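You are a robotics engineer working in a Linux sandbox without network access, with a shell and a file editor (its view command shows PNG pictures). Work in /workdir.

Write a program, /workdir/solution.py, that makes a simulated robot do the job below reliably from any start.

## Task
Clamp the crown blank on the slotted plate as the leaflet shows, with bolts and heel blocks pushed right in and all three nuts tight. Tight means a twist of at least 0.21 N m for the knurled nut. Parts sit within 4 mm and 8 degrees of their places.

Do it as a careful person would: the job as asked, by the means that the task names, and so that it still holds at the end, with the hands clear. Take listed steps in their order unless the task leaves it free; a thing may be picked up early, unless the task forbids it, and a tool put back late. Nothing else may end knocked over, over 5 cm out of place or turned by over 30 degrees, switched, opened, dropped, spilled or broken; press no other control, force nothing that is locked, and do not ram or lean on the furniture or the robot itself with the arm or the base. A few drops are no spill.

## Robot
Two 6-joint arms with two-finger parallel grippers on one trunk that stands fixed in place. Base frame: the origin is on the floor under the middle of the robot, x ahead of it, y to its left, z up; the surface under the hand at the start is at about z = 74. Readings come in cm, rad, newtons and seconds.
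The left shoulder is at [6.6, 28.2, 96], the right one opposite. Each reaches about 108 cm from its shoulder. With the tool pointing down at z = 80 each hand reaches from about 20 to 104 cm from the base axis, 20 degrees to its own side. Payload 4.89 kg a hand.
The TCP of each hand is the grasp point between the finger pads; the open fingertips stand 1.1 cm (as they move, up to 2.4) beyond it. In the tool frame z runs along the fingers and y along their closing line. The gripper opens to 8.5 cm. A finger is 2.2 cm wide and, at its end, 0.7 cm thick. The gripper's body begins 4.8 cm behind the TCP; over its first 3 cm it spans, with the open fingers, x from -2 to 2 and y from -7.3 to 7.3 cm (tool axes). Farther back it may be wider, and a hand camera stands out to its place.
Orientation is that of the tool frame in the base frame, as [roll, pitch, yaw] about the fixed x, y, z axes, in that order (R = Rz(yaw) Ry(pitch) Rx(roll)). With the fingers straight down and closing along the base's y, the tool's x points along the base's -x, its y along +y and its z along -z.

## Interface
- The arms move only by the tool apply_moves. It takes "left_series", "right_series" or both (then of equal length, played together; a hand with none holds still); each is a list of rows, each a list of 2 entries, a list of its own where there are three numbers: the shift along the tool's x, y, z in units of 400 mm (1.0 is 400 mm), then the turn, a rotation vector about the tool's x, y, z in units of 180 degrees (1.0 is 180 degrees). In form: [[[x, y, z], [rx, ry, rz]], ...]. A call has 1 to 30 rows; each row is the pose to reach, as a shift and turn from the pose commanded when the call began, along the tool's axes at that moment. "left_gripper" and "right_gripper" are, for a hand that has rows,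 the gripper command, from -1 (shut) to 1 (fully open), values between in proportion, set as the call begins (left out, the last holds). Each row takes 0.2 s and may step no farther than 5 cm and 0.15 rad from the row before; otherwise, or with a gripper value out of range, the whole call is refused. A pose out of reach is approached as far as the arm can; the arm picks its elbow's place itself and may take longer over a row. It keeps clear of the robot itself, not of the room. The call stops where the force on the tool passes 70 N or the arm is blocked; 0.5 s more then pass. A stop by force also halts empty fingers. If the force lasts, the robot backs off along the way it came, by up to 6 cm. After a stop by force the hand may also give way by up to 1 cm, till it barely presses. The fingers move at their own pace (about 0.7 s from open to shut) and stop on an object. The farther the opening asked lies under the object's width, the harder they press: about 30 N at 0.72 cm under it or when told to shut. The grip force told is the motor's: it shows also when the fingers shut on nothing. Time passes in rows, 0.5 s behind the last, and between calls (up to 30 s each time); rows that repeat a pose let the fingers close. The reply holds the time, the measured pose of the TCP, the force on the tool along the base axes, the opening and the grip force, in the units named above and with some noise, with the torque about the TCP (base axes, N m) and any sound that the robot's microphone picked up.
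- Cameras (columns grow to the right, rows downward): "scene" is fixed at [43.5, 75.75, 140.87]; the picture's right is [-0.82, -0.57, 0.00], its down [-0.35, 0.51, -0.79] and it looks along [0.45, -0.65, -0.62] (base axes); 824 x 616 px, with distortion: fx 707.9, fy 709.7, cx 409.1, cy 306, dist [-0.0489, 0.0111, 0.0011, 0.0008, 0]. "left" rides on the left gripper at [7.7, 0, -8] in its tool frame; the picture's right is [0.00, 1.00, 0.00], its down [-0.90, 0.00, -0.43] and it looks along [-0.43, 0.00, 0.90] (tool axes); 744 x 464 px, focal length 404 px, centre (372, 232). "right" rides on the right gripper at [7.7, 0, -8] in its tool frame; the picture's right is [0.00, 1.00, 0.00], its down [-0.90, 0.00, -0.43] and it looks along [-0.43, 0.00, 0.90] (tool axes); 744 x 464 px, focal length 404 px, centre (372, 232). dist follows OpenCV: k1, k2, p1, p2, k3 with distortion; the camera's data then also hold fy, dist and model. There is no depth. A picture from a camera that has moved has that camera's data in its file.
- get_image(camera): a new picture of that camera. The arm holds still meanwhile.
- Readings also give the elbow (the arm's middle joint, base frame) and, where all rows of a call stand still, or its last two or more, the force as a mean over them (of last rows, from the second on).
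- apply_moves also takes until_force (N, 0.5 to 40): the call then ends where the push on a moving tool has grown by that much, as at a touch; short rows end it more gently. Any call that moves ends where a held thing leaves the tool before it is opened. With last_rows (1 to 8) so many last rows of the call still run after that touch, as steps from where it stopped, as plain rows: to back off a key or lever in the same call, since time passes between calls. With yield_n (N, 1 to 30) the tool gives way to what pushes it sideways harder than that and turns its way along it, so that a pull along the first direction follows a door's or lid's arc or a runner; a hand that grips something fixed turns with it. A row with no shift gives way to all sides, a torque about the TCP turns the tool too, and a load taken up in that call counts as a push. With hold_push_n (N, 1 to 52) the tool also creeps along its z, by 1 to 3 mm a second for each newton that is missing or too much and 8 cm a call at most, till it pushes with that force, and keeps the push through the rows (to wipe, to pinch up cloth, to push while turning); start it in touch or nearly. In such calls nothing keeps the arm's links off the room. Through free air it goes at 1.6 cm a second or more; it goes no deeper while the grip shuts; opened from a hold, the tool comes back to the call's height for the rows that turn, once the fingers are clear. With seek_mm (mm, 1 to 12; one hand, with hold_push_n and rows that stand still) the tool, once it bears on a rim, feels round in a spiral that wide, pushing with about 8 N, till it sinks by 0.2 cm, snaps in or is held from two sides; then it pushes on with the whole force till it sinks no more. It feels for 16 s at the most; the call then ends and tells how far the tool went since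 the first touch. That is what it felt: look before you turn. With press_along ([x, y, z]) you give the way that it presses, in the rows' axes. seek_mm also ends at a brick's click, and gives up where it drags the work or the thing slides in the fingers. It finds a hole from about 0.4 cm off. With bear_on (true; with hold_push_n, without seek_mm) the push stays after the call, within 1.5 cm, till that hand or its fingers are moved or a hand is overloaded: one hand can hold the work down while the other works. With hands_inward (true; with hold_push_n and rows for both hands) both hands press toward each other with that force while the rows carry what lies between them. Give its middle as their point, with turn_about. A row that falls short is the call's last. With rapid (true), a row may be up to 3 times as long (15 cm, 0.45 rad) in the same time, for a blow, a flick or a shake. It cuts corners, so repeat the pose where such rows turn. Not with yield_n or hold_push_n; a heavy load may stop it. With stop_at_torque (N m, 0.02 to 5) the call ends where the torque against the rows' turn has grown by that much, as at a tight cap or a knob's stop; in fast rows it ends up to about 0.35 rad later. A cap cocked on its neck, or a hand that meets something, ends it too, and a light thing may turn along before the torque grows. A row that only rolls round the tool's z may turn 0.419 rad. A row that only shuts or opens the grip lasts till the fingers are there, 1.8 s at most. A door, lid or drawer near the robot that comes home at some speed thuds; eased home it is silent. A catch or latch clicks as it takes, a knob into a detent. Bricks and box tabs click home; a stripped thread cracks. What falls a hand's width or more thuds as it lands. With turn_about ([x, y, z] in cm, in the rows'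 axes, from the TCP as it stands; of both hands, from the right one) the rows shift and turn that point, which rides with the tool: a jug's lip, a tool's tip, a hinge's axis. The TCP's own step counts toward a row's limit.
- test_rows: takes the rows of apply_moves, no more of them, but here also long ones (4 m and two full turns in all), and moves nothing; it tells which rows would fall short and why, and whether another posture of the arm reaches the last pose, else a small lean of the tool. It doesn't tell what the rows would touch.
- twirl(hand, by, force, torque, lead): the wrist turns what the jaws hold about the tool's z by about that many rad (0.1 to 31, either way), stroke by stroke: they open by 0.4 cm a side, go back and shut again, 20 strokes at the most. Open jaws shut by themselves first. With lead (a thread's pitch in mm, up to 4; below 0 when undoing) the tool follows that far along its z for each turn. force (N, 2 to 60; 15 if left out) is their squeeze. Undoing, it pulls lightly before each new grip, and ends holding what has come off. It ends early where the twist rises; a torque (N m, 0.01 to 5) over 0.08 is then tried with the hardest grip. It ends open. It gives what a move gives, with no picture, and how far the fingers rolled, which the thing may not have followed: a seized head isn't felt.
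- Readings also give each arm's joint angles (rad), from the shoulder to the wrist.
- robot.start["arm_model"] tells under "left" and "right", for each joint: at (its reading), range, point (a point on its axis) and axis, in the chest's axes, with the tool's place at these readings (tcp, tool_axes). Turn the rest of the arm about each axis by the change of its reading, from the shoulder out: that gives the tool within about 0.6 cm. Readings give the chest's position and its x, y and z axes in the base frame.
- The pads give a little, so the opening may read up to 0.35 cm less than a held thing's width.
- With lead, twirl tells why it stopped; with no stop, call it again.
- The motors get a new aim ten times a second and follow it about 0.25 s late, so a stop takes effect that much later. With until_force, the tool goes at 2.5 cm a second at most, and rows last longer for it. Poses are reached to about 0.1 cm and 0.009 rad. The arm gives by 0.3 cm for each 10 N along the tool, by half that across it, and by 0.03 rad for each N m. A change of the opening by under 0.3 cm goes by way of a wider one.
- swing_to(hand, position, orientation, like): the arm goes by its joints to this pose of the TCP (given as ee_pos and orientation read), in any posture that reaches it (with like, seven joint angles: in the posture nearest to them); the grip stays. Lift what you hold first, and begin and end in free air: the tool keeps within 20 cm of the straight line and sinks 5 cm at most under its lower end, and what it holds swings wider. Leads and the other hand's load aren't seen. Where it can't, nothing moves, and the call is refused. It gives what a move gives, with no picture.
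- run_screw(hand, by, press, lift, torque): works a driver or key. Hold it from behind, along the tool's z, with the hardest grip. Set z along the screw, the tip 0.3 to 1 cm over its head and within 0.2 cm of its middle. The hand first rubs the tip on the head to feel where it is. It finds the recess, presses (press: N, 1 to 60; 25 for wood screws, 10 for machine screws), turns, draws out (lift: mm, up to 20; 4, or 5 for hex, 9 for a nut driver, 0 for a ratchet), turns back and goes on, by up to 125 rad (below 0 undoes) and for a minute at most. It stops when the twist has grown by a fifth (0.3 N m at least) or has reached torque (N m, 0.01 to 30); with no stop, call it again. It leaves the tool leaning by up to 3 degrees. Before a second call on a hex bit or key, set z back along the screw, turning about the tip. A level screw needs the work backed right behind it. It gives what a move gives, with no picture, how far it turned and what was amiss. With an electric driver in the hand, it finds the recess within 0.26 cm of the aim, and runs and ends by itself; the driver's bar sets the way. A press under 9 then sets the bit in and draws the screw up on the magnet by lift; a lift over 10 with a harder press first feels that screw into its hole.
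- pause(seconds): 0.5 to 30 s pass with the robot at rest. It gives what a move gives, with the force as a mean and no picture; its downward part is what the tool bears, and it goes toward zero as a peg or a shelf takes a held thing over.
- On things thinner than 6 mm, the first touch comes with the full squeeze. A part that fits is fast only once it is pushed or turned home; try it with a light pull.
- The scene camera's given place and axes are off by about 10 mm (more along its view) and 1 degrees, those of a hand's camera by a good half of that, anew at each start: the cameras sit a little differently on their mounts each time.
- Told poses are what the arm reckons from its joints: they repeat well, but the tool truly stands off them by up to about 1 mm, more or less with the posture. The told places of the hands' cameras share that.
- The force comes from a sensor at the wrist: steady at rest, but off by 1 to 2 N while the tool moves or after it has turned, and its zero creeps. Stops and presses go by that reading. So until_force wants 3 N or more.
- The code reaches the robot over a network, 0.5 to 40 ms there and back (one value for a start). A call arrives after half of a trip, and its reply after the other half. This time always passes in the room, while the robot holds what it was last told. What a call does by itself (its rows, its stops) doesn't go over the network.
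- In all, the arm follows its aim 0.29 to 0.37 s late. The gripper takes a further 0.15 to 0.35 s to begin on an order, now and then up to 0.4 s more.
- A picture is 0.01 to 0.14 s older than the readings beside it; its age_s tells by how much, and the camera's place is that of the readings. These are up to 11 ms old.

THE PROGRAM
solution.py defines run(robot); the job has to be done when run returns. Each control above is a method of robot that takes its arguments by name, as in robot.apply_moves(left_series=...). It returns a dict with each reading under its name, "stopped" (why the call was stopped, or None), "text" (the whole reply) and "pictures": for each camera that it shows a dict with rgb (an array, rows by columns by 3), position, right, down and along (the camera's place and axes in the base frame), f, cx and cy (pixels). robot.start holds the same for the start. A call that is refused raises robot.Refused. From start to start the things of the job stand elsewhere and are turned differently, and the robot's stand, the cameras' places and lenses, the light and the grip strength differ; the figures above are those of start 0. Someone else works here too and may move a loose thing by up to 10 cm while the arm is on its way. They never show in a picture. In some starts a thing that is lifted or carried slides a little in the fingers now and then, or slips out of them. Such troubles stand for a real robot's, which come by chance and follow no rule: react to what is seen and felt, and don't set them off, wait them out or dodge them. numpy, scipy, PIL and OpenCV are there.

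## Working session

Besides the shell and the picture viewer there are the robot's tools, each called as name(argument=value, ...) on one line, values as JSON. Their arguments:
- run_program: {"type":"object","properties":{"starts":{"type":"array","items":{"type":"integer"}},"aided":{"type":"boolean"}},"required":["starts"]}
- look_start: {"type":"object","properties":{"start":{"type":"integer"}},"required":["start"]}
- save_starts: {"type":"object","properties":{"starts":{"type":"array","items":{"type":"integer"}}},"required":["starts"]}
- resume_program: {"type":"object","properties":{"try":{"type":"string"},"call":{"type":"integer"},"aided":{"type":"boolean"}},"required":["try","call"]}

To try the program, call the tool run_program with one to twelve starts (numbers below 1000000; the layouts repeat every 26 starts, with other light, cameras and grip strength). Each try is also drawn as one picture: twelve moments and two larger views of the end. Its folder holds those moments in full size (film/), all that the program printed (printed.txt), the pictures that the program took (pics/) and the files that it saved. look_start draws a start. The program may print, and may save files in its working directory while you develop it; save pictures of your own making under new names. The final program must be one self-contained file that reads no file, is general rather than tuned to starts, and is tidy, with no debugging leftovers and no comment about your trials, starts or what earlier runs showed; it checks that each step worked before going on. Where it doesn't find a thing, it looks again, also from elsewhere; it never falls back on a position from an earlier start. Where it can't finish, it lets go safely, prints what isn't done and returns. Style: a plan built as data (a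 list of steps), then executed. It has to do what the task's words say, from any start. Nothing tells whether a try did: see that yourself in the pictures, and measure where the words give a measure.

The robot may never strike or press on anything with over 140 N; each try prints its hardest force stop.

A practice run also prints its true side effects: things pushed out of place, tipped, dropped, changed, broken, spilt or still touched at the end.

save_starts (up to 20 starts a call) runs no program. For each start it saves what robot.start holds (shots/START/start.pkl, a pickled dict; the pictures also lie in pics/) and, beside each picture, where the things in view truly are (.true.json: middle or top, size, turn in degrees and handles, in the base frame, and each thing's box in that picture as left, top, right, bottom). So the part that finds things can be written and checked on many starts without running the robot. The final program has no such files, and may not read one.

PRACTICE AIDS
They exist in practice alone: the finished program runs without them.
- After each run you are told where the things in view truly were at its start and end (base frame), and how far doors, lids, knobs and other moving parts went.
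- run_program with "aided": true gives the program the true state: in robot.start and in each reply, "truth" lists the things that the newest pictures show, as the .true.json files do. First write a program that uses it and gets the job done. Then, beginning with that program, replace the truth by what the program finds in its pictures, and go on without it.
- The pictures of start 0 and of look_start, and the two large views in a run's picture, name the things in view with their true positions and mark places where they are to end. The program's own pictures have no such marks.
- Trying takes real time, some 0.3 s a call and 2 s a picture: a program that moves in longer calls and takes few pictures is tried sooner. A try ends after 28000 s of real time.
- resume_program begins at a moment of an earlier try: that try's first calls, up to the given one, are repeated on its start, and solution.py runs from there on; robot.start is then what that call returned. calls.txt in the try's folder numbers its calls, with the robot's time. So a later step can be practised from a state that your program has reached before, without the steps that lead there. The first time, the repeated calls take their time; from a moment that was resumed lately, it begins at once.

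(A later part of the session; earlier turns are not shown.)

```bash
cd /workdir && cat src/f_world.py
```

```text
# ------------------------------------------------------- what is on the table

POSSIBLE, PLAUSIBLE, CERTAIN = 0.33, 0.42, 0.55     # scores of a find


def sweep(pictures, marks, centre, span):
    """The pose near centre (x, y, z, yaw) at which the marks (points, colour) show best, and how well."""
    for step in (np.array([2, 2, 1, 0.1]), np.array([0.4, 0.4, 1, 0.02])):
        grid = centre + np.array(list(product(*map(np.arange, -span, span + 1e-6, step))))
        cos, sin = np.cos(grid[:, 3:]), np.sin(grid[:, 3:])
        merit, count = np.zeros(len(grid)), np.zeros(len(grid))
        for (x, y, z), colour in ((points.T, colour) for points, colour in marks):
            points = grid[:, None, :3] + np.stack([cos * x - sin * y, sin * x + cos * y, 0 * cos + z], -1)
            for picture in pictures:
                at = picture.index(picture.project(points))
                merit += (picture.layer(colour)[at] * picture.open[at]).sum(1, dtype=float)
                count += picture.open[at].sum(1)
        best = (merit / (count + 80)).argmax()
        centre, span = grid[best], np.minimum(span, step)
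    return pose(centre[:3], centre[3] * UP), merit[best] / (count[best] + 4)


def hit(picture, pixel, height):
    """Where the sight line of a pixel passes this height."""
    ray = picture.rays(pixel)[0]
    return picture.eye + ray * (height - picture.eye[2]) / min(ray[2], -0.05)


def offset_between(kind, A, B):
    """Distance and angle between two poses of a thing, which turns that look the same don't count in."""
    distance = norm(apply(A, kind.shape.middle) - apply(B, kind.shape.middle))
    if kind.symmetry == ROUND:
        return distance, lean_of(inverse(A) @ B)
    return distance, min(apart(A, B @ turn)[1] for turn in kind.turns)


def within(kind, A, B, limits):
    return np.less(offset_between(kind, A, B), limits).all()


def overlap(a, b):
    if norm(a.middle - b.middle) > a.kind.shape.radius + b.kind.shape.radius:
        return False
    return any(other.distance(apply(one.pose, [solid.mean(0) for solid in one.kind.shape.corners])).min() < 0.15
               for one, other in ((a, b), (b, a)))


def best_find(finds):
    return max(filter(None, finds), key=lambda thing: thing.score, default=None)


def spot_plate(pictures, near, span):
    """Where the plate's green rim shows, or None."""
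    marks = [(at_height(circle(radius, 24), z), colour) for radius, z, colour in
             ((8.8, PLATE_TOP, "pale"), (10.3, RIM, "green"), (11.7, RIM, "green"), (13.2, RIM, "wood"))]
    T, merit = sweep(pictures, marks, np.r_[near, 0], np.array([*span, 0, 0]))
    return T[:3, 3] if merit > 0.58 else None


def turn_to_slots(picture, centre):
    """The plate's pose, with its first slot toward the robot."""
    def support(turn):
        _, _, offsets, weights = picture.edges(PLATE.shape, T @ about_z(turn), 3)
        return np.mean(weights * np.exp(-(offsets / 2) ** 2))
    T = fit(PLATE.shape, pose(centre), [picture], (1, 1, 1, 0, 0, 0), (10, 7, 5, 3))
    return T @ about_z(max(np.arange(SLOTS[1], SLOTS[2], 0.02), key=support))


def calibrate(arm, pictures, centre):
    """Fits the camera's mount to the edges of the plate and of the fingers. Gives the plate's pose, or None."""
    centres = {picture: spot_plate([picture], centre, (4, 4)) for picture in pictures}
    pictures = [picture for picture in pictures if centres[picture] is not None]
    if len(pictures) < 3:
        return None
    plate = turn_to_slots(pictures[0], centres[pictures[0]])
    sightings = [inverse(picture.camera) @ fit(PLATE.shape, pose(centres[picture], rotvec_of(plate)), [picture],
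                                               (1, 1, 1, 0.01, 0.01, 0.02), (10, 7, 5, 3, 2)) for picture in pictures]
    spread, moved = np.array([1, 1, 1, 0.02, 0.02, 0.02, 2, 2, 2, 0, 0, 0.2]), np.zeros(12)
    for reach in (60, 10, 6, 4, 2, 2):
        rows, offsets, weights = [], [], []
        for picture, sighting in zip(pictures, sightings):
            seen = picture.camera @ sighting
            points, slopes, offset, weight = picture.edges(PLATE.shape, seen, 2)
            offset += (slopes * (points - apply(plate @ inverse(seen), points))).sum(1)
            found = [(points, slopes, offset, weight, 1)] + [(*picture.finger_edges(reach), 0)] * (reach < 10)
            for points, slopes, offset, weight, on_plate in found:
                rows.append(np.c_[-motion_rows(points, slopes, picture.eye, picture.camera[:3, :3]),
                                  on_plate * motion_rows(points, slopes, plate[:3, 3], np.eye(3))])
                offsets.append(offset)
                weights.append(weight)
        rows, offsets, weights = map(np.concatenate, (rows, offsets, weights))
        step = robust_step(rows, offsets, weights, reach, spread, moved)
        arm.mount = arm.mount @ pose(step[:3], step[3:6])
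        plate = shifted(turned(plate, step[9:], plate[:3, 3]), step[6:9])
        moved += step
    return plate if np.median(abs(offsets[weights > 0])) < 0.7 else None


class World:
    """The things found so far."""

    def __init__(self):
        self.table = 74.0
        self.things = []
        self.spots = None       # points of the table that are well away from its edges
        self.plate = None
        self.hints = []         # finds that a single picture gave

    def loose(self, kind=None):
        return [thing for thing in self.things if not thing.fixed and kind in (None, thing.kind)]

    def besides(self, *left_out):
        return [thing for thing in self.things if thing not in left_out]

    def fixtures(self):
        return [thing for thing in self.things if thing.fixed or thing.kind is RACK]

    def rivals(self, thing):
        """The loose things that can't be there if this one is."""
        return [other for other in self.loose() if (other.kind is RACK) == (thing.kind is RACK) and overlap(thing, other)]

    def clearance(self, balls, things, enough=2.0):
        """The room between each set of balls (..., count, 4) and the table or the things, up to enough."""
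        points, radii = balls[..., :3].reshape(-1, 3), balls[..., 3].ravel()
        room = np.minimum(points[:, 2] - self.table - radii, enough)
        for thing in things:
            near = np.flatnonzero(points[:, 2] - radii < thing.hull[:, 2].max() + enough)
            near = near[norm(points[near] - thing.middle) - radii[near] < thing.kind.shape.radius + enough]
            if len(near):
                room[near] = np.minimum(room[near], thing.distance(points[near]) - radii[near])
        return room.reshape(balls.shape[:-1]).min(-1)

    def map_table(self, pictures):
        grid = np.dstack(np.meshgrid(np.arange(44.0, 104, 1.5), np.arange(-48.0, 49, 1.5), self.table))
        votes = 0
        for picture in pictures:
            at = picture.index(picture.project(grid))
            votes += (picture.layer("wood")[at] - 0.4) * picture.open[at]
        wood = cv2.morphologyEx((votes > 0).astype(np.uint8), cv2.MORPH_OPEN, np.ones((3, 3)))
        self.spots = grid[cv2.erode(cv2.dilate(wood, np.ones((9, 9))), np.ones((15, 15)), borderValue=0) > 0]

    def find_leaflet(self, pictures):
        along = np.linspace(-20, 20, 24)
        board = [(x, y, 0.65 + 1.73 * x) for x, y in [*product((0.2, 0.8), along), *product((0.8, 2, 3, 4), (-20.6, -19.5, 19.5, 20.6))]]
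        around = [(x, y, 0.65 + 1.73 * x) for x, y in product((0, 0.8, 2, 3), (-22.5, -21.4, 21.4, 22.5))]
        around += product((-0.6, -1.5), along, [0])
        T, merit = sweep(pictures, [(np.array(board), "pale"), (np.array(around), "wood")],
                         np.array([105, 0, self.table, 0]), np.array([20, 40, 0, 0.6]))
        if merit > 0.7:
            self.things.append(Thing(LEAFLET, T, fixed=True))
        return merit > 0.7

    def unexplained(self, picture, on_fixtures):
        """The pixels over the table that show nothing known, with or without those of things that parts can lie on."""
        count, labels, stats, _ = cv2.connectedComponentsWithStats((picture.layer("wood") > 0.5).astype(np.uint8))
        wood = np.isin(labels, [k for k in range(1, count) if stats[k, 4] > 4000])
        table = np.zeros(wood.shape, np.uint8)
        if wood.any():
            cv2.fillConvexPoly(table, cv2.convexHull(np.argwhere(wood)[:, ::-1].astype(np.int32)), 1)
        free = (table > 0) & picture.open
        for thing in self.things:
            if thing.score > CERTAIN and not (on_fixtures and thing.kind in CARRIERS):
                free &= ~picture.mask(thing.kind.shape, thing.pose, 4 if thing.fixed else 2)
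        return free

    def patches(self, picture, kind, on_fixtures):
        """Middles and half sizes (px) of the patches of the kind's colour; large ones come in tiles."""
        colour = kind.colours[-1]
        free = self.unexplained(picture, on_fixtures or colour in ("brass", "blue"))
        mask = ((picture.layer(colour) > 0.5) & free).astype(np.uint8)
        mask = cv2.morphologyEx(cv2.morphologyEx(mask, cv2.MORPH_OPEN, np.ones((3, 3))), cv2.MORPH_CLOSE, np.ones((7, 7)))
        for stats in cv2.connectedComponentsWithStats(mask)[2][1:]:
            corner, size = stats[:2], stats[2:4]
            spot = hit(picture, corner + size / 2, self.table)
            scale = picture.scale(spot)
            tiles = np.ceil(size / (scale * (2.5 * kind.shape.radius + 1)))
            for tile in product(*map(np.arange, tiles)):
                low, high = (corner + (np.add(tile, k) * size / tiles).astype(int) for k in (0, 1))
                area = mask[low[1]:high[1], low[0]:high[0]].sum() / scale ** 2
                if area > 0.1 * kind.shape.radius ** 2 and norm(spot[:2]) < 125:
                    yield (low + high) / 2, (high - low) * (0.25 if tiles.max() == 1 else 0.5) + 0.4 * scale

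    def supports(self, picture, pixel, kind):
        """The heights of what a thing seen at this pixel could be lying on."""
        heights = [self.table]
        for thing in self.things:
            if kind is not RACK and thing.kind in CARRIERS:
                for solid in thing.kind.shape.corners:
                    top = solid[:, 2].max() + thing.pose[2, 3]
                    spot = hit(picture, pixel, top + min(kind.shape.middle[2], 1.5))
                    under, over = thing.distance(at_height([spot[:2]], top - 0.3, top + 0.6))
                    if np.ptp(solid[:, 0]) > 4 and under < 0.5 and over > -0.5:
                        heights.append(top)
        return heights

    def guesses(self, picture, kind, rests, pixel, half):
        """The few distinct poses that suit a patch best."""
        found = []
        for height in self.supports(picture, pixel, kind):
            step = max(2, 0.22 * picture.scale(hit(picture, pixel, height)))
            shifts = np.array(list(product(*(np.arange(-h, h, step) for h in half))))
            for rest in rests:
                middle = apply(rest, kind.shape.middle)
                shift, merit = picture.best_shift(kind, shifted(rest, hit(picture, pixel, height + middle[2]) - middle), shifts)
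                found.append((merit, shifted(rest, hit(picture, pixel + shift, height + middle[2]) - middle)))
        chosen = []
        for merit, T in sorted(found, key=lambda guess: -guess[0])[:20]:
            if merit > 0.8 and not any(within(kind, T, other, (0.7, 0.2)) for other in chosen):
                chosen.append(T)
        return chosen[:8]

    def weigh(self, kind, T, pictures, spread=FLAT, least=1.1, known=None):
        """The thing as fitted to those pictures that show it best, with its score; None if they show too little."""
        thing = Thing(kind, T)
        others = self.besides(known, *self.rivals(thing))
        shares = {picture: picture.sees(thing.hull).mean() for picture in pictures}
        views = sorted((picture for picture in pictures if shares[picture] > 0.4),
                       key=lambda picture: -shares[picture] * picture.scale(thing.middle))[:5]
        if not views:
            return None
        thing.pose = fit(kind.shape, T, views, spread, (8, 6, 4, 3, 2, 2) if spread is FREE else (4, 3, 2), others)
        scores, shares = np.transpose([
            view.likeness(kind, fit(kind.shape, thing.pose, [view], (0.07, 0.07, 0.02, 0, 0, 0), (2,), others), others)
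            for view in views])
        thing.score = scores @ shares / (shares.sum() + 0.1) - 0.04 * (lean_of(thing.pose) > 0.3 or spread is FREE)
        return thing if shares.sum() > least and thing.hull[:, 2].min() > self.table - 0.45 else None

    def confirm(self, thing, picture):
        """Finds the thing within about a cm of where it should be and notes its pose. False if it is seen to be gone."""
        pixel, height = picture.project(thing.middle), thing.middle[2]
        shifts = np.array(list(product(np.linspace(-0.8, 0.8, 15), repeat=2))) * picture.scale(thing.middle)
        shift, _ = picture.best_shift(thing.kind, thing.pose, shifts)
        starts = thing.pose, shifted(thing.pose, hit(picture, pixel + shift, height) - thing.middle)
        flatness = ramp(unit(picture.eye - thing.middle)[2], 0.65, 0.3)
        spread = np.add(FLAT, (0, 0, 0.3 * flatness, 0, 0, 0))
        finds = [self.weigh(thing.kind, T, [picture], spread, least=0.25) for T in starts]
        if finds[0]:
            seen = max(filter(None, finds), key=lambda find: find.score - 0.15 * norm(find.middle - thing.middle))
            if seen.score < POSSIBLE:
                return False
            thing.pose = seen.pose
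        return True

    def plate_drift(self, pictures, load=()):
        """The small move from where the plate is on the map to where these pictures show it."""
        others = self.besides(self.plate) + list(load)
        seen = fit(PLATE.shape, self.plate.pose, pictures, (0.1, 0.1, 0.01, 0, 0, 0.002), (4, 3, 2), others)
        return seen @ inverse(self.plate.pose)

    def admit(self, thing):
        """Takes a find in, unless something better is known there."""
        if thing and thing.score > PLAUSIBLE:
            rivals = self.rivals(thing)
            if all(thing.score > rival.score for rival in rivals):
                self.things = self.besides(*rivals) + [thing]

    def lacking(self, kind, score=PLAUSIBLE):
        return kind.count - sum(thing.kind is kind and thing.score > score for thing in self.things)

    def sift(self, kind, guesses, picture, pictures, spread=FLAT):
        """Fits the guesses to their picture, weighs the likelier ones against all pictures and admits the best."""
        finds = [Thing(kind, fit(kind.shape, T, [picture], spread)) for T in guesses]
        finds = [replace(find, score=picture.likeness(kind, find.pose)[0]) for find in finds
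                 if not any(overlap(find, other) for other in self.fixtures() if other.fixed or kind is not RACK)]
        finds = [find for find in finds if find.score > max(0.25, 0.75 * best_find(finds).score)]
        self.hints += finds
        self.admit(best_find(self.weigh(kind, find.pose, pictures, spread) for find in finds))

    def search(self, kind, picture, pictures, on_fixtures):
        for pixel, half in self.patches(picture, kind, on_fixtures):
            self.sift(kind, self.guesses(picture, kind, kind.rests, pixel, half), picture, pictures)

    def search_aslant(self, kind, picture, pictures):
        """The slow search for a part that leans on something or is half hidden."""
        for pixel, half in self.patches(picture, kind, True):
            half = np.maximum(half, 0.8 * kind.shape.radius * picture.scale(hit(picture, pixel, self.table)))
            rounds = (about_z(yaw_of(picture.camera)) @ kind.all_round(down) for down in kind.downs + kind.slants)
            if self.lacking(kind, CERTAIN) > 0:
                guesses = [T for rests in rounds for T in self.guesses(picture, kind, rests, pixel, half)[:2]]
                self.sift(kind, guesses, picture, pictures, FREE)

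    def search_rack(self, pictures):
        for rack in self.loose(RACK):
            self.admit(self.weigh(RACK, rack.pose @ about_z(PI), pictures))
        for rack, (kind, places) in product(self.loose(RACK), ((WASHER, at_height(PEGS, 1.8)), (BUTTON, at_height(CUPS, 1.1)))):
            for place in places:
                self.admit(self.weigh(kind, rack.pose @ pose(place), pictures))

    def search_seats(self, kind, slots, pictures):
        """Seeks a missing part in these seats and on its way into them."""
        seat = SEATS[kind]
        for slot in slots:
            if self.lacking(kind) > 0:
                places = product(np.arange(0, seat.run + 0.1, 0.5), [0], np.arange(0, seat.entry - 0.3, 0.8) if seat.entry else [0])
                turns = np.arange(-1.2, 1.3, 0.3) if kind is STRAP else [0]
                self.admit(best_find(self.weigh(kind, seat.pose(self.plate.pose, slot) @ pose(place, turn * UP), pictures)
                                     for place, turn in product(places, turns)))

    def take_stock(self, pictures, on_fixtures=False):
        """Checks the loose things that the pictures should show, and seeks those that are lacking."""
        for thing in self.loose():
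            seen = self.weigh(thing.kind, thing.pose, pictures) or thing
            thing.pose, thing.score = seen.pose, seen.score
        self.things = [thing for thing in self.things if thing.score > PLAUSIBLE]
        self.search_rack(pictures)
        for picture, kind in product(pictures, MOVABLE):
            if self.lacking(kind, CERTAIN) > 0:
                self.search(kind, picture, pictures, on_fixtures)
                if kind is RACK:
                    self.search_rack(pictures)
        for kind in MOVABLE:
            spare = sorted(self.loose(kind), key=lambda thing: thing.score)[:max(0, -self.lacking(kind))]
            self.things = self.besides(*spare)
```

```bash
cd /workdir && cat src/g_planning.py
```

```text
# ------------------------------------------------- choosing hands and grips

TILTS = rad([sign * tilt for sign in (1, -1) for tilt in (*range(0, 50, 7), *range(56, 180, 11))][1:])
BITES = list(product((0, 0.3, -0.3, 0.6, -0.6), (0, 0.1, 0.35, 0.6, 0.9)))  # pinch point from the pad's middle line and tip
LOW_PART = 3.0                  # a part that lies lower than this can be drawn along under the fingertips
EASY = 4.5                      # a move of less cost is made without seeking a way by the table


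@dataclass
class Grip:
    tool: np.ndarray            # the TCP's pose in the part's frame
    width: float
    cost: float = 0.0


@dataclass
class Move:
    """A part taken from one pose along a way of poses, with one grip."""
    cost: float = np.inf
    part: Thing = None
    arm: Arm = None
    grip: Grip = None
    start: np.ndarray = None
    way: np.ndarray = None
    final: bool = False         # the way ends at the part's seat
    captive: bool = False       # the part is already in its slot and can't be lifted
    wiped: bool = False         # the part isn't gripped, but wiped along with the fingertips


def cheapest(moves):
    return min(moves, key=lambda move: move.cost, default=Move())


@lru_cache(maxsize=None)
def grips_of(kind, pinches, least=0.2):
    """The ways of holding a part by these pinches that cover at least this share of its faces."""
    grips = []
    for pinch, tilt, (aside, depth) in product(pinches, TILTS, BITES):
        tips = tool_pose((0, 0, 0), 0, tilt) @ pose((aside, 0, depth))
        face = [(x * pinch.face[0], 0, z * pinch.face[1]) for x, z in product(np.linspace(-0.45, 0.45, 7), repeat=2)]
        x, _, z = apply(inverse(tips), face).T
        cover = ramp(np.minimum(1.1 - abs(x), -z), 0, 0.5).mean()
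        cost, hand = pinch.cost + 3 * (1 - cover) ** 2 + 0.3 * abs(aside), hand_balls(pinch.width + 0.2)
        for frame in pinch.frames() if cover > least else ():
            tool = frame @ tips @ pose(-fingertip(pinch.width) * UP)
            if (kind.shape.distance(apply(tool, hand[:, :3])) - hand[:, 3]).min() > 0.07:
                grips.append(Grip(tool, pinch.width, cost + 0.3 * abs(frame[1, 0])))
    return grips


def as_balls(points, radius=0.0):
    return np.concatenate([points, np.broadcast_to(radius, points.shape[:-1])[..., None]], -1)


def carried(poses, points):
    """The points, given in a frame, for each of these poses of that frame."""
    return points @ np.swapaxes(poses[..., :3, :3], -1, -2) + poses[..., None, :3, 3]


def arm_balls(arm, poses, gap):
    hand = hand_balls(round(gap, 1))
    return np.concatenate([as_balls(carried(poses, hand[:, :3]), hand[:, 3]), as_balls(arm.posture(poses)[2], 6.5)], -2)


def snagging(kind, poses, grip):
    """inf for those poses of a part in which it bars the fingers' way straight down to the grip, else 0."""
    hand = hand_balls(round(grip.width + SLACK, 1))
    points = apply(grip.tool, hand[:, :3]) + np.multiply.outer((1, 2.5), poses[:, None, 2, :3])
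    room = kind.shape.distance(points.reshape(-1, 3)).reshape(points.shape[:-1]) - hand[:, 3]
    return np.where(room.min((0, 2)) > 0, 0, np.inf)


def hover_height(part):
    """From so far above the grip, the fingers clear the part and the camera sees it."""
    return max(4.0, part.hull[:, 2].max() - apply(part.pose, part.kind.pinches[0].point)[2] + 2.8)


class Planner:
    def __init__(self, world, arms):
        self.world, self.arms = world, arms
        self.active = None
        self.tried = []         # TCP poses of the tries since the last one that worked

    def staleness(self, poses):
        """What these TCP poses cost for being like those of tries that failed."""
        return sum(2.0 * (norm((poses - T)[..., :3, 3]) + 2 * norm((poses - T)[..., :3, 0]) < 0.8) for T in self.tried)

    def crowding(self, arm, poses, grip, things):
        """For each row of TCP poses, how tight it is for the hand; inf if it would touch something."""
        balls = arm_balls(arm, poses, grip.width).reshape(len(poses), -1, 4)
        room, beside = (self.world.clearance(balls + (0, 0, lift, 0), things, 0.7) for lift in (0, 0.6))
        return np.where(room > 0.08, 0.5 * ramp(room, 0.25, 0.08) + 3 * ramp(beside, 0.65, 0.05) ** 2, np.inf)

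    def direct(self, part, ways, things, entry=0.0, grips=None):
        """The cheapest move of the part along one of the ways (rows of poses), clear of the things."""
        kind, best = part.kind, Move()
        loose = [thing for thing in things if not thing.fixed]
        swept = as_balls(carried(raised(ways, 0.3), kind.shape.points[::8])).reshape(len(ways), -1, 4)
        ends = (part.pose @ kind.turns)[:, None], ways[self.world.clearance(swept, loose) > 0.15]
        grips = grips or grips_of(kind, kind.pinches, 0.7 if kind is BOLT else 0.2)
        for poses in ends:
            downward = poses[:, 0, 2, :3] @ np.reshape([grip.tool[:3, 2] for grip in grips], (-1, 3)).T < -0.55
            grips = [grip for grip, usable in zip(grips, downward.any(0)) if usable]
        for arm in self.arms if grips else ():
            tools = [poses @ np.array([grip.tool for grip in grips])[:, None, None] for poses in ends]
            strains = [(np.maximum(arm.strain(poses), arm.strain(raised(poses, lift))) + 4 * abs(poses[..., 2, 1])).max(2)
                       for poses, lift in zip(tools, (hover_height(part), entry + kind.sag + 1))]
            strains[0] += self.staleness(tools[0][:, :, 0])
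            costs = np.array([grip.cost for grip in grips]) + 0.3 * (arm is not self.active)
            bounds = costs + strains[0].min(1) + strains[1].min(1)
            for g in np.argsort(bounds):
                if bounds[g] >= best.cost - 0.03:
                    break
                cost, chosen = costs[g], []
                for poses, tool, strain in zip(ends, tools, strains):
                    able = cost + strain[g] < best.cost
                    total = np.where(able, strain[g], np.inf)
                    if able.any():
                        total[able] += self.crowding(arm, tool[g][able], grips[g], things)
                        total[able] += snagging(kind, poses[able, 0], grips[g])
                    cost += total.min()
                    chosen.append(poses[total.argmin()])
                if cost < best.cost:
                    best = Move(cost, part, arm, grips[g], chosen[0][0], chosen[1])
        return best

    def free_spots(self, part, price, count):
        """A few points of the table with room for the part; price tells what each costs besides."""
        spots = self.world.spots
        room = np.min([thing.distance(spots + 0.7 * UP) for thing in self.world.besides(part)], 0)
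        room -= norm((part.hull - part.middle)[:, :2]).max()
        costs = np.where(room > 1.2, price(spots) + ramp(room, 5, 1.2), np.inf)
        for _ in range(count):
            if np.isfinite(costs).any():
                spot = spots[costs.argmin()]
                costs[norm(spots - spot) < 8] = np.inf
                yield spot

    def shared_spots(self, part, goal, count):
        """Free spots on the part's way to the goal; those that both hands reach come first."""
        def price(spots):
            reach = np.max([norm((spots - arm.base)[:, :2]) for arm in self.arms], 0)
            return 0.02 * (norm(spots - part.middle) + norm(spots - goal)) + 2 * ramp(reach, 88, 100)
        return self.free_spots(part, price, count)

    def by_the_table(self, part, ways, entry):
        """The first of two moves, between which the part stands on the table."""
        kind, things, best = part.kind, self.world.besides(part), Move()
        for spot in self.shared_spots(part, ways[0, 0, :3, 3], 5):
            for rest in kind.rests[:ROUND // kind.symmetry:3]:
                stand = Thing(kind, shifted(rest, spot))
                onward = self.direct(stand, ways, things, entry)
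                if onward.cost < best.cost:
                    first = self.direct(part, (stand.pose @ kind.turns)[:, None], things)
                    first.cost += onward.cost + 1.5
                    best = cheapest([best, first])
            if best.cost < 2 * EASY:
                break
        return best

    def onto_table(self, part, spots, rests):
        def turns(rest):
            return part.kind.turns[::12 if part.kind.symmetry == ROUND and lean_of(rest) > 0.1 else 1]
        ways = np.array([shifted(rest, spot) @ turn for spot in spots for rest in rests for turn in turns(rest)])
        grips = grips_of(part.kind, part.kind.pinches + part.kind.makeshifts)
        return self.direct(part, ways[:, None], self.world.besides(part), grips=grips) if len(ways) else Move()

    def turn_over(self, part, goal):
        """A move that leaves the part nearer to upright."""
        rests = [rest for rest in part.kind.rests if lean_of(rest) < lean_of(part.pose) - 0.8]
        return self.onto_table(part, self.shared_spots(part, goal, 2), rests)

    def fetch(self, part):
        """A move that lays the part down as it lies, but where the hands have most play and with its top toward them."""
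        def price(spots):
            return 0.1 * norm((spots - arm.base)[:, :2])
        arm = self.lift_off(part, self.world.besides(part)).arm
        rests = [rest for rest in part.kind.rests
                 if abs(lean_of(rest) - lean_of(part.pose)) < 0.8 and rest[0, 2] < 0.01 - 0.9 * np.sin(lean_of(rest))]
        return self.onto_table(part, (spot for spot in self.free_spots(part, price, 3) if norm(spot - part.middle) > 5), rests)

    def lift_off(self, part, things):
        """The cheapest move that just lifts the part as it lies."""
        grips = grips_of(part.kind, part.kind.pinches + part.kind.makeshifts)
        return self.direct(part, raised(part.pose @ part.kind.turns, 0.1)[:, None], things, grips=grips)

    def wipes(self, part):
        """Moves that wipe the part to where it can be gripped, with the fingertips behind it or, if it is low, on it."""
        things, (bottom, top) = self.world.besides(part), np.sort(part.hull[:, 2])[[0, -1]]
        hands = np.array([tool_pose((0, 0, 0), *rad(angles)) for angles in product(range(0, 360, 15), (0, 12, -12, 24, -24))])
        tips = carried(hands, hand_balls(0)[:, :3])
        hands = shifted(hands, -np.array([points[points[:, 2] < points[:, 2].min() + 0.01].mean(0) for points in tips]))
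        for along in at_height(circle(1, 16), 0):
            way = np.array([shifted(part.pose, length * along) for length in (0, 1, 2, 3)])
            if self.world.clearance(as_balls(carried(raised(way[1:], 0.4), part.kind.shape.points)), things).min() < 0:
                continue
            onward = min(self.lift_off(replace(part, pose=way[-1]), things).cost, 30 + 3 * along[0])
            onward += norm(self.world.spots - part.middle - 3 * along).min() / 3
            behind = ((part.hull - part.middle) @ along).min() - 1.8
            touches = [(behind, bottom + 0.15)] + [(ahead, top) for ahead in (0, 0.7, 1.4) if top - bottom < LOW_PART]
            starts = np.vstack([shifted(hands, np.r_[part.middle[:2], z] + ahead * along) for ahead, z in touches])
            tools = way @ inverse(part.pose) @ starts[:, None]
            for arm in self.arms:
                costs = arm.strain(raised(tools, hover_height(part))).max(1) + self.crowding(arm, tools, Grip(None, 0), things)
                costs += self.staleness(starts)
                costs[np.isinf(self.crowding(arm, raised(starts, 0.1), Grip(None, 0), [part]))] = np.inf
                grip = Grip(inverse(part.pose) @ starts[costs.argmin()], 0)
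                if np.isfinite(costs.min()):
                    yield Move(costs.min() + onward, part, arm, grip, part.pose, way, wiped=True)

    def make_room(self, part, ways, entry):
        """A move that takes another part out of this one's way."""
        fixtures = self.world.fixtures()
        move = self.direct(part, ways, fixtures, entry)
        if move.part is None:
            move = self.lift_off(part, fixtures)
        needed = [as_balls(carried(ways[0], part.kind.shape.points[::8])).reshape(-1, 4)]
        if move.part:
            needed.append(arm_balls(move.arm, np.r_[[move.start], move.way] @ move.grip.tool, move.grip.width).reshape(-1, 4))
        needed = np.vstack(needed)
        needed = needed[needed[:, 2] - needed[:, 3] < self.world.table + 9]
        for other in self.world.besides(part, *fixtures):
            if (other.distance(needed[:, :3]) - needed[:, 3]).min() < 0.3:
                def price(spots, other=other):
                    room = (norm(spots[:, None, :2] - needed[:, :2]) - needed[:, 3]).min(1)
                    return np.where(room > other.kind.shape.radius + 3, 0.05 * norm(spots - other.middle), np.inf)
                lying = other.kind.resting(-other.pose[2, :3])
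                rests = [about_z(turn) @ lying for turn in np.arange(0, 2 * PI, PI / 6)]
                yield self.onto_table(other, self.free_spots(other, price, 2), rests)

    def along_its_slot(self, part):
        """The move that pushes the part home, if it is caught in a slot."""
        seat, plate = SEATS[part.kind], self.world.plate.pose
        for slot in range(3 if seat.run else 0):
            along, *off = apply(inverse(seat.pose(plate, slot)), part.pose[:3, 3])
            if -0.5 < along < seat.run - 0.3 and norm(off) < 0.6 and lean_of(part.pose) < 0.3:
                ways = replace(seat, run=max(along, 0.1)).way(plate, slot) @ part.kind.turns[:, None]
                way = min(ways, key=lambda way: apart(way[0], part.pose)[1])
                move = self.direct(replace(part, pose=way[0]), ways, self.world.besides(part))
                if move.part:
                    return replace(move, part=part, start=part.pose @ inverse(way[0]) @ move.way[0], final=True, captive=True)
        return None

    def next_move(self, kind, slot):
        """The move that brings one of the loose parts of this kind to its seat or nearer to that, or None."""
        seat, parts = SEATS[kind], self.world.loose(kind)
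        for move in filter(None, map(self.along_its_slot, parts)):
            return move
        ways = seat.way(self.world.plate.pose, slot) @ kind.turns[:, None]
        best = cheapest(self.direct(part, ways, self.world.besides(part), seat.entry) for part in parts)
        best.final = True
        if best.cost < EASY:
            return best
        free = [part for part in parts if self.lift_off(part, self.world.besides(part)).part]
        for moves in ([best] + [self.by_the_table(part, ways, seat.entry) for part in free],
                      (self.turn_over(part, ways[0, 0, :3, 3]) for part in free),
                      (self.fetch(part) for part in free),
                      (move for part in parts for move in self.make_room(part, ways, seat.entry)),
                      (move for part in parts for move in self.wipes(part))):
            if (move := cheapest(moves)).part:
                return move
        return None

    def stroke(self, nut, longest):
        """The arm, its first pose and the angle of a stroke that turns the nut down."""
        best, grip = (-np.inf, None, None, 0), Grip(None, NUT.pinches[0].width)
        tips = np.r_[nut.middle[:2], self.world.table + NUT_HOME + 0.5]
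        for arm, tilt in product(self.arms, rad([0, 7, 12, 17, 22])):
            poses = np.array([tool_pose(tips, arm.heading_to(tips) + turn, tilt) @ pose(-fingertip(grip.width) * UP)
                              for turn in np.arange(2.4, -2.41, -0.1)])
            costs = arm.strain(poses) + arm.strain(raised(poses, 4))
            able = np.isfinite(costs + self.crowding(arm, poses, grip, self.world.besides(nut)))
            for first, end in np.flatnonzero(np.diff(np.r_[0, able, 0])).reshape(-1, 2):
                room = 0.1 * (end - 1 - first)
                angle = min(room, longest, 2.6 if tilt else room)
                merit = angle - 4 * tilt + 0.3 * (arm is self.active)
                if room > 0.5 and merit > best[0]:
                    best = merit, arm, poses[first + int(5 * (room - angle))], angle
        if best[1] is None:
            raise Setback("no hand can turn the nut")
        return best[1:]
```

```bash
cd /workdir && cat src/h_job.py src/i_plan.py
```

```text
# ------------------------------------------------------------- doing the work

OVERVIEW = ((70, 33, 38, 20), (95, 33, 42, 35), (95, 11, 42, 35), (70, 11, 38, 20))     # x, y, distance, slant
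NEAR_EDGE = ((61, 11, 38, 10), (61, 33, 38, 10))
PLATE_VIEWS = ((29, 0, 15, 8.5), (27, -65, 30, 5), (27, 65, 20, 2.5))   # distance, heading, slant, finger gap
IN_PLACE = (0.3, rad(6.5))      # a part counts as seated within this distance and angle
FREE_RUN = 31.5                 # so far a nut turns freely, less a margin
TIGHT = 0.21                    # N m


class Job:
    """The skills, and what has been achieved so far."""

    def __init__(self, robot):
        self.arms = [Arm(robot, "left"), Arm(robot, "right")]
        self.world = World()
        self.planner = Planner(self.world, self.arms)
        self.seated = {}        # (kind, slot): the part
        self.turned = dict.fromkeys(range(3), 0.0)      # slot: how far its nut has been run down
        self.twists = {}        # (slot, twist asked for): the twist that the nut was felt to bear
        self.faults = None      # what the last inspection found
        self.load = None        # the part in the active hand, with its pose in the tool frame
        self.last_seen = None   # where the latest part went missing

    # ---- getting about

    def use(self, arm):
        for other in self.arms:
            if other is not arm and apart(other.pose, other.rest)[0] > 3:
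                self.travel(other, other.rest)
        self.planner.active = arm

    def travel(self, arm, goal, gap=None):
        """Goes up, across and down. An empty hand stays above all loose parts, a load as low as it can."""
        ends = arm.pose, goal

        def corners(levels):
            return [arm.within_reach(raised(T, max(0, level - T[2, 3]))) for T, level in zip(ends, levels)]

        def clear(levels):
            poses = np.array(arm.route(*corners(levels), 1.0))
            balls = [arm_balls(arm, poses, width) for width in (arm.gap, gap or arm.gap)]
            if self.load:
                points = apply(self.load.pose, self.load.kind.shape.points[::4])
                balls += [as_balls(carried(raised(poses, -sag), points)) for sag in (0, self.load.kind.sag - 0.4)]
            return self.world.clearance(np.hstack(balls).reshape(-1, 4), self.world.things) > 1.2

        lowest = self.world.table + 12 * (self.load is None and norm((goal - arm.pose)[:2, 3]) > 3)
        levels = np.full(2, max(lowest, min(T[2, 3] for T in ends)))
        while not clear(levels) and levels[0] < self.world.table + 33:
            levels += 1.5
        for end, step in enumerate(1.5 * np.eye(2)):
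            while self.load and levels[end] > ends[end][2, 3] and clear(levels - step):
                levels -= step
        arm.move(*corners(levels), goal, gap=gap)

    # ---- looking

    def view(self, arm, point, distance, heading, slant, gap=WIDE_OPEN):
        self.use(arm)
        self.travel(arm, arm.viewpoint(point, distance, heading, slant), gap)
        return arm.look()

    def overview(self, arm, views, shift):
        return [self.view(arm, (x - shift, (y + shift) * arm.sign, self.world.table), distance - abs(shift), 0, rad(slant))
                for x, y, distance, slant in views]

    def plate_views(self, arm, point, farther):
        return [self.view(arm, point, distance + farther, arm.heading_to(point) + rad(heading) * arm.sign, rad(slant), gap)
                for distance, heading, slant, gap in PLATE_VIEWS]

    def survey(self, attempt):
        """Calibrates both hand cameras on the plate, then maps the table and what is on it."""
        world, pictures, plate = self.world, [], None
        for arm in self.arms:
            arm.frame, arm.mount = np.eye(4), CAMERA_MOUNT
            wide = self.overview(arm, OVERVIEW, (0, 4, -4)[attempt % 3])
            centre = spot_plate(wide, (85, 0, world.table), (24, 40)) if plate is None else plate[:3, 3]
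            if centre is None:
                self.arms.reverse()
                raise Setback("the plate is not to be seen")
            close = self.plate_views(arm, centre + PLATE_TOP * UP, attempt)
            seen = calibrate(arm, close + wide[2:], centre)
            if seen is None:
                raise Setback("the pictures of the plate do not agree")
            plate = seen if plate is None else plate
            arm.frame = plate @ inverse(seen)
            pictures += wide + close
        world.plate, world.table = Thing(PLATE, plate, fixed=True), plate[2, 3]
        world.things = [world.plate]
        world.map_table(pictures)
        world.find_leaflet(pictures)
        world.take_stock(pictures)

    def surveyed(self):
        return self.world.plate is not None

    def arms_near(self, point):
        return sorted(self.arms, key=lambda arm: norm(arm.base - point) - 15 * (arm is self.planner.active))

    def look_round(self, kind, point, attempt):
        """Seeks missing parts in close pictures of this place, the quick ways first. Tells whether none is missing then."""
        world, arm, point = self.world, self.arms_near(point)[0], np.r_[point[:2], self.world.table + 1]
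        pictures = [self.view(arm, point, distance, arm.heading_to(point) + turn + 0.2 * (attempt % 3 - 1), slant)
                    for distance, turn, slant in ((30, 0, 0.3), (25, -0.96, 0.5), (25, 0.96, 0.5))]
        for on_fixtures in (False, True):
            world.take_stock(pictures, on_fixtures)
            world.search_seats(kind, [slot for slot in range(kind.count) if not self.is_seated(kind, slot)], pictures)
            if world.lacking(kind, CERTAIN) <= 0:
                return True
        for picture in pictures:
            world.search_aslant(kind, picture, pictures)
        return world.lacking(kind) <= 0

    def look_for(self, kind, attempt):
        """Seeks missing parts: where one was last seen, all over the table, and where something looked like one."""
        world, pictures = self.world, []
        visited = [world.plate.middle if self.last_seen is None else self.last_seen]
        if self.look_round(kind, visited[0], attempt):
            return
        for arm in self.arms_near(visited[0]):
            pictures = self.overview(arm, OVERVIEW + NEAR_EDGE, (4, -4, 0)[attempt % 3]) + pictures
            world.take_stock(pictures)
            if world.lacking(kind, CERTAIN) <= 0:
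                return
            known = np.array(visited + [part.middle for part in world.loose() if part.score > CERTAIN])
            hint = best_find(hint for hint in world.hints if hint.kind is kind and norm(known - hint.middle).min() > 3)
            visited.append((hint or world.plate).middle)
            if self.look_round(kind, visited[-1], attempt):
                return

    def lose(self, part):
        self.world.things, self.last_seen = self.world.besides(part), part.middle

    # ---- picking and placing

    def approach(self, move):
        """Looks at the part from close by and sets the open fingers down at it. Gives the pose aimed at."""
        arm, part, grip, planned = move.arm, move.part, move.grip, move.part.pose
        self.use(arm)
        self.travel(arm, raised(move.start @ grip.tool, hover_height(part)), min(grip.width + 3, WIDE_OPEN))
        self.planner.tried.append(move.start @ grip.tool)
        if not self.world.confirm(part, arm.look()):
            self.lose(part)
            raise Setback(f"the {part.kind.name} is no longer where it was")
        if not within(part.kind, planned, part.pose, (0.5, 0.2)):
            raise Setback(f"the {part.kind.name} lies otherwise than planned for")
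        target = part.pose @ inverse(planned) @ move.start @ grip.tool
        arm.move(raised(target, hover_height(part) - 1.2), gap=grip.width + SLACK)
        self.lose(part)
        if arm.feel(target) > 0.3:
            raise Setback(f"the fingers met something on their way to the {part.kind.name}")
        return target

    def wipe(self, move):
        """Pushes the part along, or draws it along under the fingertips if they rest on it."""
        arm, part, shift = move.arm, move.part, (move.way[-1] - move.way[0])[:3, 3]
        start = self.approach(move)
        if arm_balls(arm, start, 0)[:, 2].min() > part.hull[:, 2].max() - 0.05:
            arm.play([start] * 8 + arm.route(start, shifted(start, shift), 0.2), hold_push_n=5, press_along=list(-start[2, :3]))
        else:
            arm.feel(shifted(start, shift + 0.6 * unit(shift)), unit(shift), 8)
        arm.move(raised(arm.pose, hover_height(part)), step=1.5)

    def take(self, move):
        arm, kind, grip = move.arm, move.part.kind, move.grip
        target = self.approach(move)
        miss = (inverse(arm.pose) @ target)[:3, 3] * (1, 0, 1)
        arm.set_gap(0)
        if not -0.36 < arm.gap - grip.width < 0.25:
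            arm.set_gap(max(arm.gap, grip.width) + SLACK)
            raise Setback(f"the fingers did not close on the {kind.name} as they should")
        self.load = Thing(kind, pose(miss) @ inverse(grip.tool))

    def lift(self, arm):
        """Lifts the load off gently, and leaves it if something holds it."""
        start = arm.pose
        if arm.feel(raised(start, 1.2), UP, force=20) > 0.5:
            arm.move(start)
            self.release(arm, 0)
            raise Setback("the part does not come off freely")

    def in_hand(self, picture):
        """Notes how the load sits in the fingers. Gives how far it has slid, or inf if it is not seen."""
        kind, due = self.load.kind, Thing(self.load.kind, picture.tool @ self.load.pose)
        closing = unit(picture.tool[:3, 1] * (1, 1, 0))
        axes, spin = np.c_[np.cross(closing, UP), closing, UP], 0.1 * (kind is BOLT and lean_of(due.pose) < 0.3)

        def find(slide, give, tip):
            seen = Thing(kind, fit(kind.shape, raised(due.pose, -slide), [picture], (0.1, 0.02, give, 0, tip, spin),
                                   (8, 5, 3, 2), axes=axes))
            aside = norm((seen.middle - due.middle)[:2])
            return replace(seen, score=picture.likeness(kind, seen.pose)[0] - min(1.5 * aside ** 2, 0.15) + 0.08 * (not tip))

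        best = best_find([find(0, 0.03, 0)] + [find(slide, 0.2, 0.1) for slide in np.arange(0, kind.sag, 0.3)])
        if best.score < PLAUSIBLE:
            return np.inf
        self.load.pose = inverse(picture.tool) @ best.pose
        return norm(best.middle - due.middle)

    def release(self, arm, lift):
        """Opens the fingers and draws them off."""
        self.last_seen, self.load = apply(arm.pose, self.load.middle), None
        arm.set_gap(arm.gap + SLACK)
        arm.move(raised(arm.pose, lift), step=1.5)

    def lower(self, arm, target, seat):
        """Lowers the load into its hole or over its pin, feeling round if it lands on the rim."""
        beyond = 0 if seat.drop else 0.3
        allowed = max(1.0 if seat is ON_TABLE else 0.3, (0.65 if seat.drop else 0.4) * (seat.entry - seat.drop))
        arm.move(raised(target, arm.pose[2, 3] - target[2, 3] - 0.5))
        if arm.feel(raised(target, -beyond)) > allowed + beyond and seat.entry:
            arm.play([arm.pose] * 2, hold_push_n=8, seek_mm=3)
            arm.feel(raised(arm.pose, target[2, 3] - beyond - arm.pose[2, 3]))
        return arm.pose[2, 3] - target[2, 3] < allowed

    def bring(self, move, seat):
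        """Carries the load over the start of its way and lowers it there."""
        arm, kind = move.arm, self.load.kind
        for _ in range(3):
            self.travel(arm, raised(move.way[0], seat.entry + kind.sag + 1) @ inverse(self.load.pose))
            picture = arm.look()
            slide = self.in_hand(picture)
            tools = move.way @ inverse(self.load.pose)
            if move.final:
                tools = self.world.plate_drift([picture], [Thing(kind, picture.tool @ self.load.pose)]) @ tools
            room = self.world.clearance(arm_balls(arm, tools, arm.gap).reshape(-1, 4), self.world.things)
            if slide > 1.5 or (slide > 0.25 and (room < 0 or np.isinf(arm.strain(tools)).any())):
                raise Setback(f"the {kind.name} has slid in the fingers")
            if self.lower(arm, tools[0], seat):
                return
        raise Setback(f"the {kind.name} does not go into its place")

    def slide_home(self, arm, way):
        """Pushes the load along its slot till it butts, giving way to the slot's sides."""
        inward = unit((way[-1] - way[0])[:3, 3])
        for force in (10, 14, 18):
            left = (way[-1] - arm.pose @ self.load.pose)[:3, 3] @ inward
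            if arm.feel(shifted(arm.pose, (left + 0.5) * inward), inward, force, yield_n=3) < 0.68:
                return

    def leave(self, move, seat):
        """Takes the load to the end of its way, lets go and looks whether it stays there."""
        arm, kind = move.arm, self.load.kind
        if move.captive:
            aligned = move.way[0] @ inverse(self.load.pose)
            arm.play(arm.route(arm.pose, raised(aligned, (arm.pose - aligned)[2, 3]), 0.1), until_force=8)
        if seat.run:
            self.slide_home(arm, move.way)
        if seat.turn:
            arm.turn(seat.turn, (arm.pose @ self.load.pose)[:3, 3])
        part = Thing(kind, raised(move.way[-1], -seat.drop))
        self.release(arm, hover_height(part))
        arm.set_gap(min(arm.gap + 2, WIDE_OPEN))
        picture = arm.look()
        if not self.world.confirm(part, picture):
            raise Setback(f"the {kind.name} is not where it was put")
        self.world.things.append(part)
        if move.final:
            part.pose = inverse(self.world.plate_drift([picture])) @ part.pose

    def carry(self, move):
        seat = SEATS[move.part.kind] if move.final else ON_TABLE
        self.take(move)
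        if not move.captive:
            self.lift(move.arm)
            self.bring(move, seat)
        self.leave(move, seat)
        self.planner.tried.clear()

    def set_down(self, arm):
        """Puts the load on a free spot of the table, as it is held."""
        part = Thing(self.load.kind, arm.pose @ self.load.pose)
        grip, bottom = Grip(None, arm.gap), arm_balls(arm, arm.pose, arm.gap)[:, 2].min()
        spots = self.planner.free_spots(part, lambda spots: 0.05 * norm(spots - part.middle), 12)
        ends = np.array([shifted(arm.pose, spot - (*part.middle[:2], bottom - 0.15)) for spot in spots])
        costs = self.planner.crowding(arm, ends, grip, self.world.things) + arm.strain(raised(ends, 8))
        end = ends[np.argmin(costs + 0.2 * np.arange(len(ends)))]
        self.travel(arm, raised(end, 2 * part.kind.shape.radius + 1))
        arm.feel(end)
        self.release(arm, 2 * part.kind.shape.radius + 1)

    def let_go(self, attempt):
        """Leaves the working hand empty and clear; a load that can't be carried off is put down where it is."""
        arm = self.planner.active or self.arms[0]
        arm.play([arm.pose] * 3)
        if self.load and arm.gap > 0.3 and not attempt:
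            self.set_down(arm)
        elif self.load:
            if arm.gap > 0.3:
                arm.feel(raised(arm.pose, self.world.table + 2.6 - arm.pose[2, 3]))
            self.release(arm, 0)
        elif arm.squeeze > 1.5:
            arm.set_gap(arm.gap + SLACK)
        arm.move(raised(arm.pose, max(0, self.world.table + 13 - arm.pose[2, 3])), step=1.5)

    def note_seats(self, kind):
        """Counts the loose parts that are seen in their places as seated."""
        for part, slot in product(self.world.loose(kind), range(kind.count)):
            seat = SEATS[kind].pose(self.world.plate.pose, slot)
            if (kind, slot) not in self.seated and within(kind, part.pose, seat, IN_PLACE):
                self.seated[kind, slot], part.fixed = part, True

    def seat(self, kind, slot, attempt):
        """Makes one move toward a part of this kind in this place."""
        if self.world.lacking(kind) > 0:
            self.world.hints.clear()
            self.look_for(kind, attempt)
            self.note_seats(kind)
        if self.is_seated(kind, slot):
            return
        if not self.world.loose(kind):
            raise Setback(f"no {kind.name} is to be found")
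        move = self.planner.next_move(kind, slot)
        if move is None:
            self.lose(min(self.world.loose(kind), key=lambda part: part.score))
            raise Setback(f"no hand can get at a {kind.name}")
        (self.wipe if move.wiped else self.carry)(move)
        self.note_seats(kind)

    def is_seated(self, kind, slot):
        return (kind, slot) in self.seated

    # ---- turning the nuts

    def strokes(self, slot, longest, count):
        """Sets the open fingers round the nut anew for each stroke. Yields the arm, the nut's middle and the angle."""
        nut = self.seated[NUT, slot]
        nut.pose = SEATS[NUT].pose(self.world.plate.pose, slot) @ pose((-0.06, 0, 0))
        arm, first, angle = self.planner.stroke(nut, longest)
        self.use(arm)
        self.travel(arm, raised(first, 4), NUT.pinches[0].width + SLACK)
        drift = self.world.plate_drift([arm.look()])
        first, middle = drift @ first, apply(drift, nut.middle)
        if arm.feel(first) > 0.3:
            raise Setback("the fingers met something on their way to the nut")
        for _ in range(count):
            yield arm, middle, angle
            arm.turn(wrap(yaw_of(arm.pose) - yaw_of(first) + angle / 2) - angle / 2, middle)
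            arm.move(first)
        raise Setback("the nut keeps on turning")

    def run_down(self, slot, attempt):
        """Spins the nut most of the way down, with a grip so light that it would slip on a stop."""
        for arm, middle, angle in self.strokes(slot, 4.6, 70):
            angle = min(angle, FREE_RUN + 0.1 - self.turned[slot])
            arm.play([arm.pose] * 6, NUT.pinches[0].width - 0.4)
            arm.turn(angle, middle)
            arm.set_gap(NUT.pinches[0].width + SLACK)
            self.turned[slot] += angle
            if self.is_down(slot):
                return

    def is_down(self, slot):
        return self.turned[slot] >= FREE_RUN

    def tighten(self, slot, twist, attempt):
        """Turns the nut slowly till it bears the twist, or as much of it as the fingers can pass on.

        Strokes that go on without a stop mean that the pads slip; the aim then falls till it tells what the nut bears.
        The sensor's drift over each stroke is taken off.
        """
        extra, misses = 0, 0
        for arm, middle, angle in self.strokes(slot, 1.35 - 2.7 * twist, 12):
            aim, before = min(twist, max(twist - 0.035 * (misses - 3), TIGHT + 0.01)), arm.torque[2]
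            arm.set_gap(0)
            stopped = arm.turn(angle, middle, angle / 10, stop_at_torque=float(aim + extra))
            arm.set_gap(NUT.pinches[0].width + SLACK)
            if "torque" in (stopped or ""):
                felt = self.twists[slot, twist] = aim + extra - (arm.torque[2] - before)
                if felt > aim - 0.03 and self.is_tight(slot, twist):
                    return
                extra = min(extra + (aim - felt) / 2, 0.1)
            else:
                extra, misses = extra / 2, misses + 1

    def is_tight(self, slot, twist):
        return self.twists.get((slot, twist), 0) > min(twist - 0.03, TIGHT)

    # ---- finishing

    def inspect(self, attempt):
        """Looks the clamp over from three sides."""
        world, arm = self.world, self.planner.active
        pictures = self.plate_views(arm, world.plate.middle + 3 * UP, attempt - 3)
        plate, self.faults = world.plate_drift(pictures) @ world.plate.pose, []
        for slot in range(3):
            self.seated[NUT, slot].pose = replace(SEATS[NUT], height=NUT_HOME).pose(plate, slot)
        for (kind, slot), part in self.seated.items():
            if kind in (BLANK, HEEL, STRAP, NUT):
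                due = part.pose if kind is NUT else SEATS[kind].pose(plate, slot)
                seen = world.weigh(kind, due, pictures, least=0.3, known=part)
                if not (seen and seen.score > 0.22 and within(kind, due, seen.pose, (0.4, rad(8)))):
                    self.faults.append(kind.name)
        if self.faults:
            raise Setback("out of place: " + ", ".join(self.faults))

    def passed(self):
        return self.faults == []

    def withdraw(self, attempt):
        self.use(None)

    def withdrawn(self):
        return all(apart(arm.pose, arm.rest)[0] < 3 for arm in self.arms)


# ------------------------------------------------------------------- the plan

@dataclass(frozen=True)
class Step:
    text: str
    action: callable            # action(job, *what, attempt)
    check: callable             # check(job, *what) tells whether it is done
    what: tuple = ()
    attempts: int = 20
    needed: bool = True         # the later steps can't be made without it

    def done(self, job):
        return self.check(job, *self.what)


NEAR, RIGHT, LEFT = enumerate(("near", "right", "left"))
ROUNDS = [(RIGHT, NEAR, LEFT), (LEFT, NEAR, RIGHT)] * 2
TWISTS = (0.12, 0.22, 0.32)     # N m; the nuts are drawn up in turn, so that the blank stays level
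PATIENCE = 8                    # a step is given up after so many setbacks in a row
HANDS_CLEAR = Step("take the hands clear", Job.withdraw, Job.withdrawn, attempts=3)
PLAN = [
    Step("find the plate and the parts", Job.survey, Job.surveyed, attempts=4),
    *(Step(f"seat the {kind.name}" + f" of the {name} slot" * (kind.count > 1), Job.seat, Job.is_seated, (kind, slot))
      for kind in SEATS for slot, name in (RIGHT, LEFT, NEAR)[-kind.count:]),
    *(Step(f"run the {name} nut down", Job.run_down, Job.is_down, (slot,), 4) for slot, name in ROUNDS[0]),
    *(Step(f"tighten the {name} nut to {twist} N m", Job.tighten, Job.is_tight, (slot, twist), 2, False)
      for twist, order in zip(TWISTS, ROUNDS[1:]) for slot, name in order),
    Step("look the clamp over", Job.inspect, Job.passed, attempts=2),
    HANDS_CLEAR,
]


def attempt(robot, text, action, *arguments):
    """Runs an action. Tells whether it ended without a setback."""
    try:
        action(*arguments)
        return True
    except (Setback, robot.Refused) as setback:
        print(f"{text}: {setback}")
        return False


def carry_out(robot, job, step):
    """Repeats a step till its check passes or its attempts are used up."""
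    setbacks = 0
    for count in range(step.attempts):
        if step.done(job) or setbacks == PATIENCE:
            break
        setbacks = 0 if attempt(robot, step.text, step.action, job, *step.what, count) else setbacks + 1
        if setbacks:
            any(attempt(robot, "let go", job.let_go, k) for k in range(3))


def run(robot):
    job = Job(robot)
    for step in PLAN:
        carry_out(robot, job, step)
        if step.needed and not step.done(job):
            carry_out(robot, job, HANDS_CLEAR)
            break
    undone = [step.text for step in PLAN if not step.done(job)]
    print("Not done: " + "; ".join(undone) if undone else "The crown blank is clamped and all three nuts are tight.")
```

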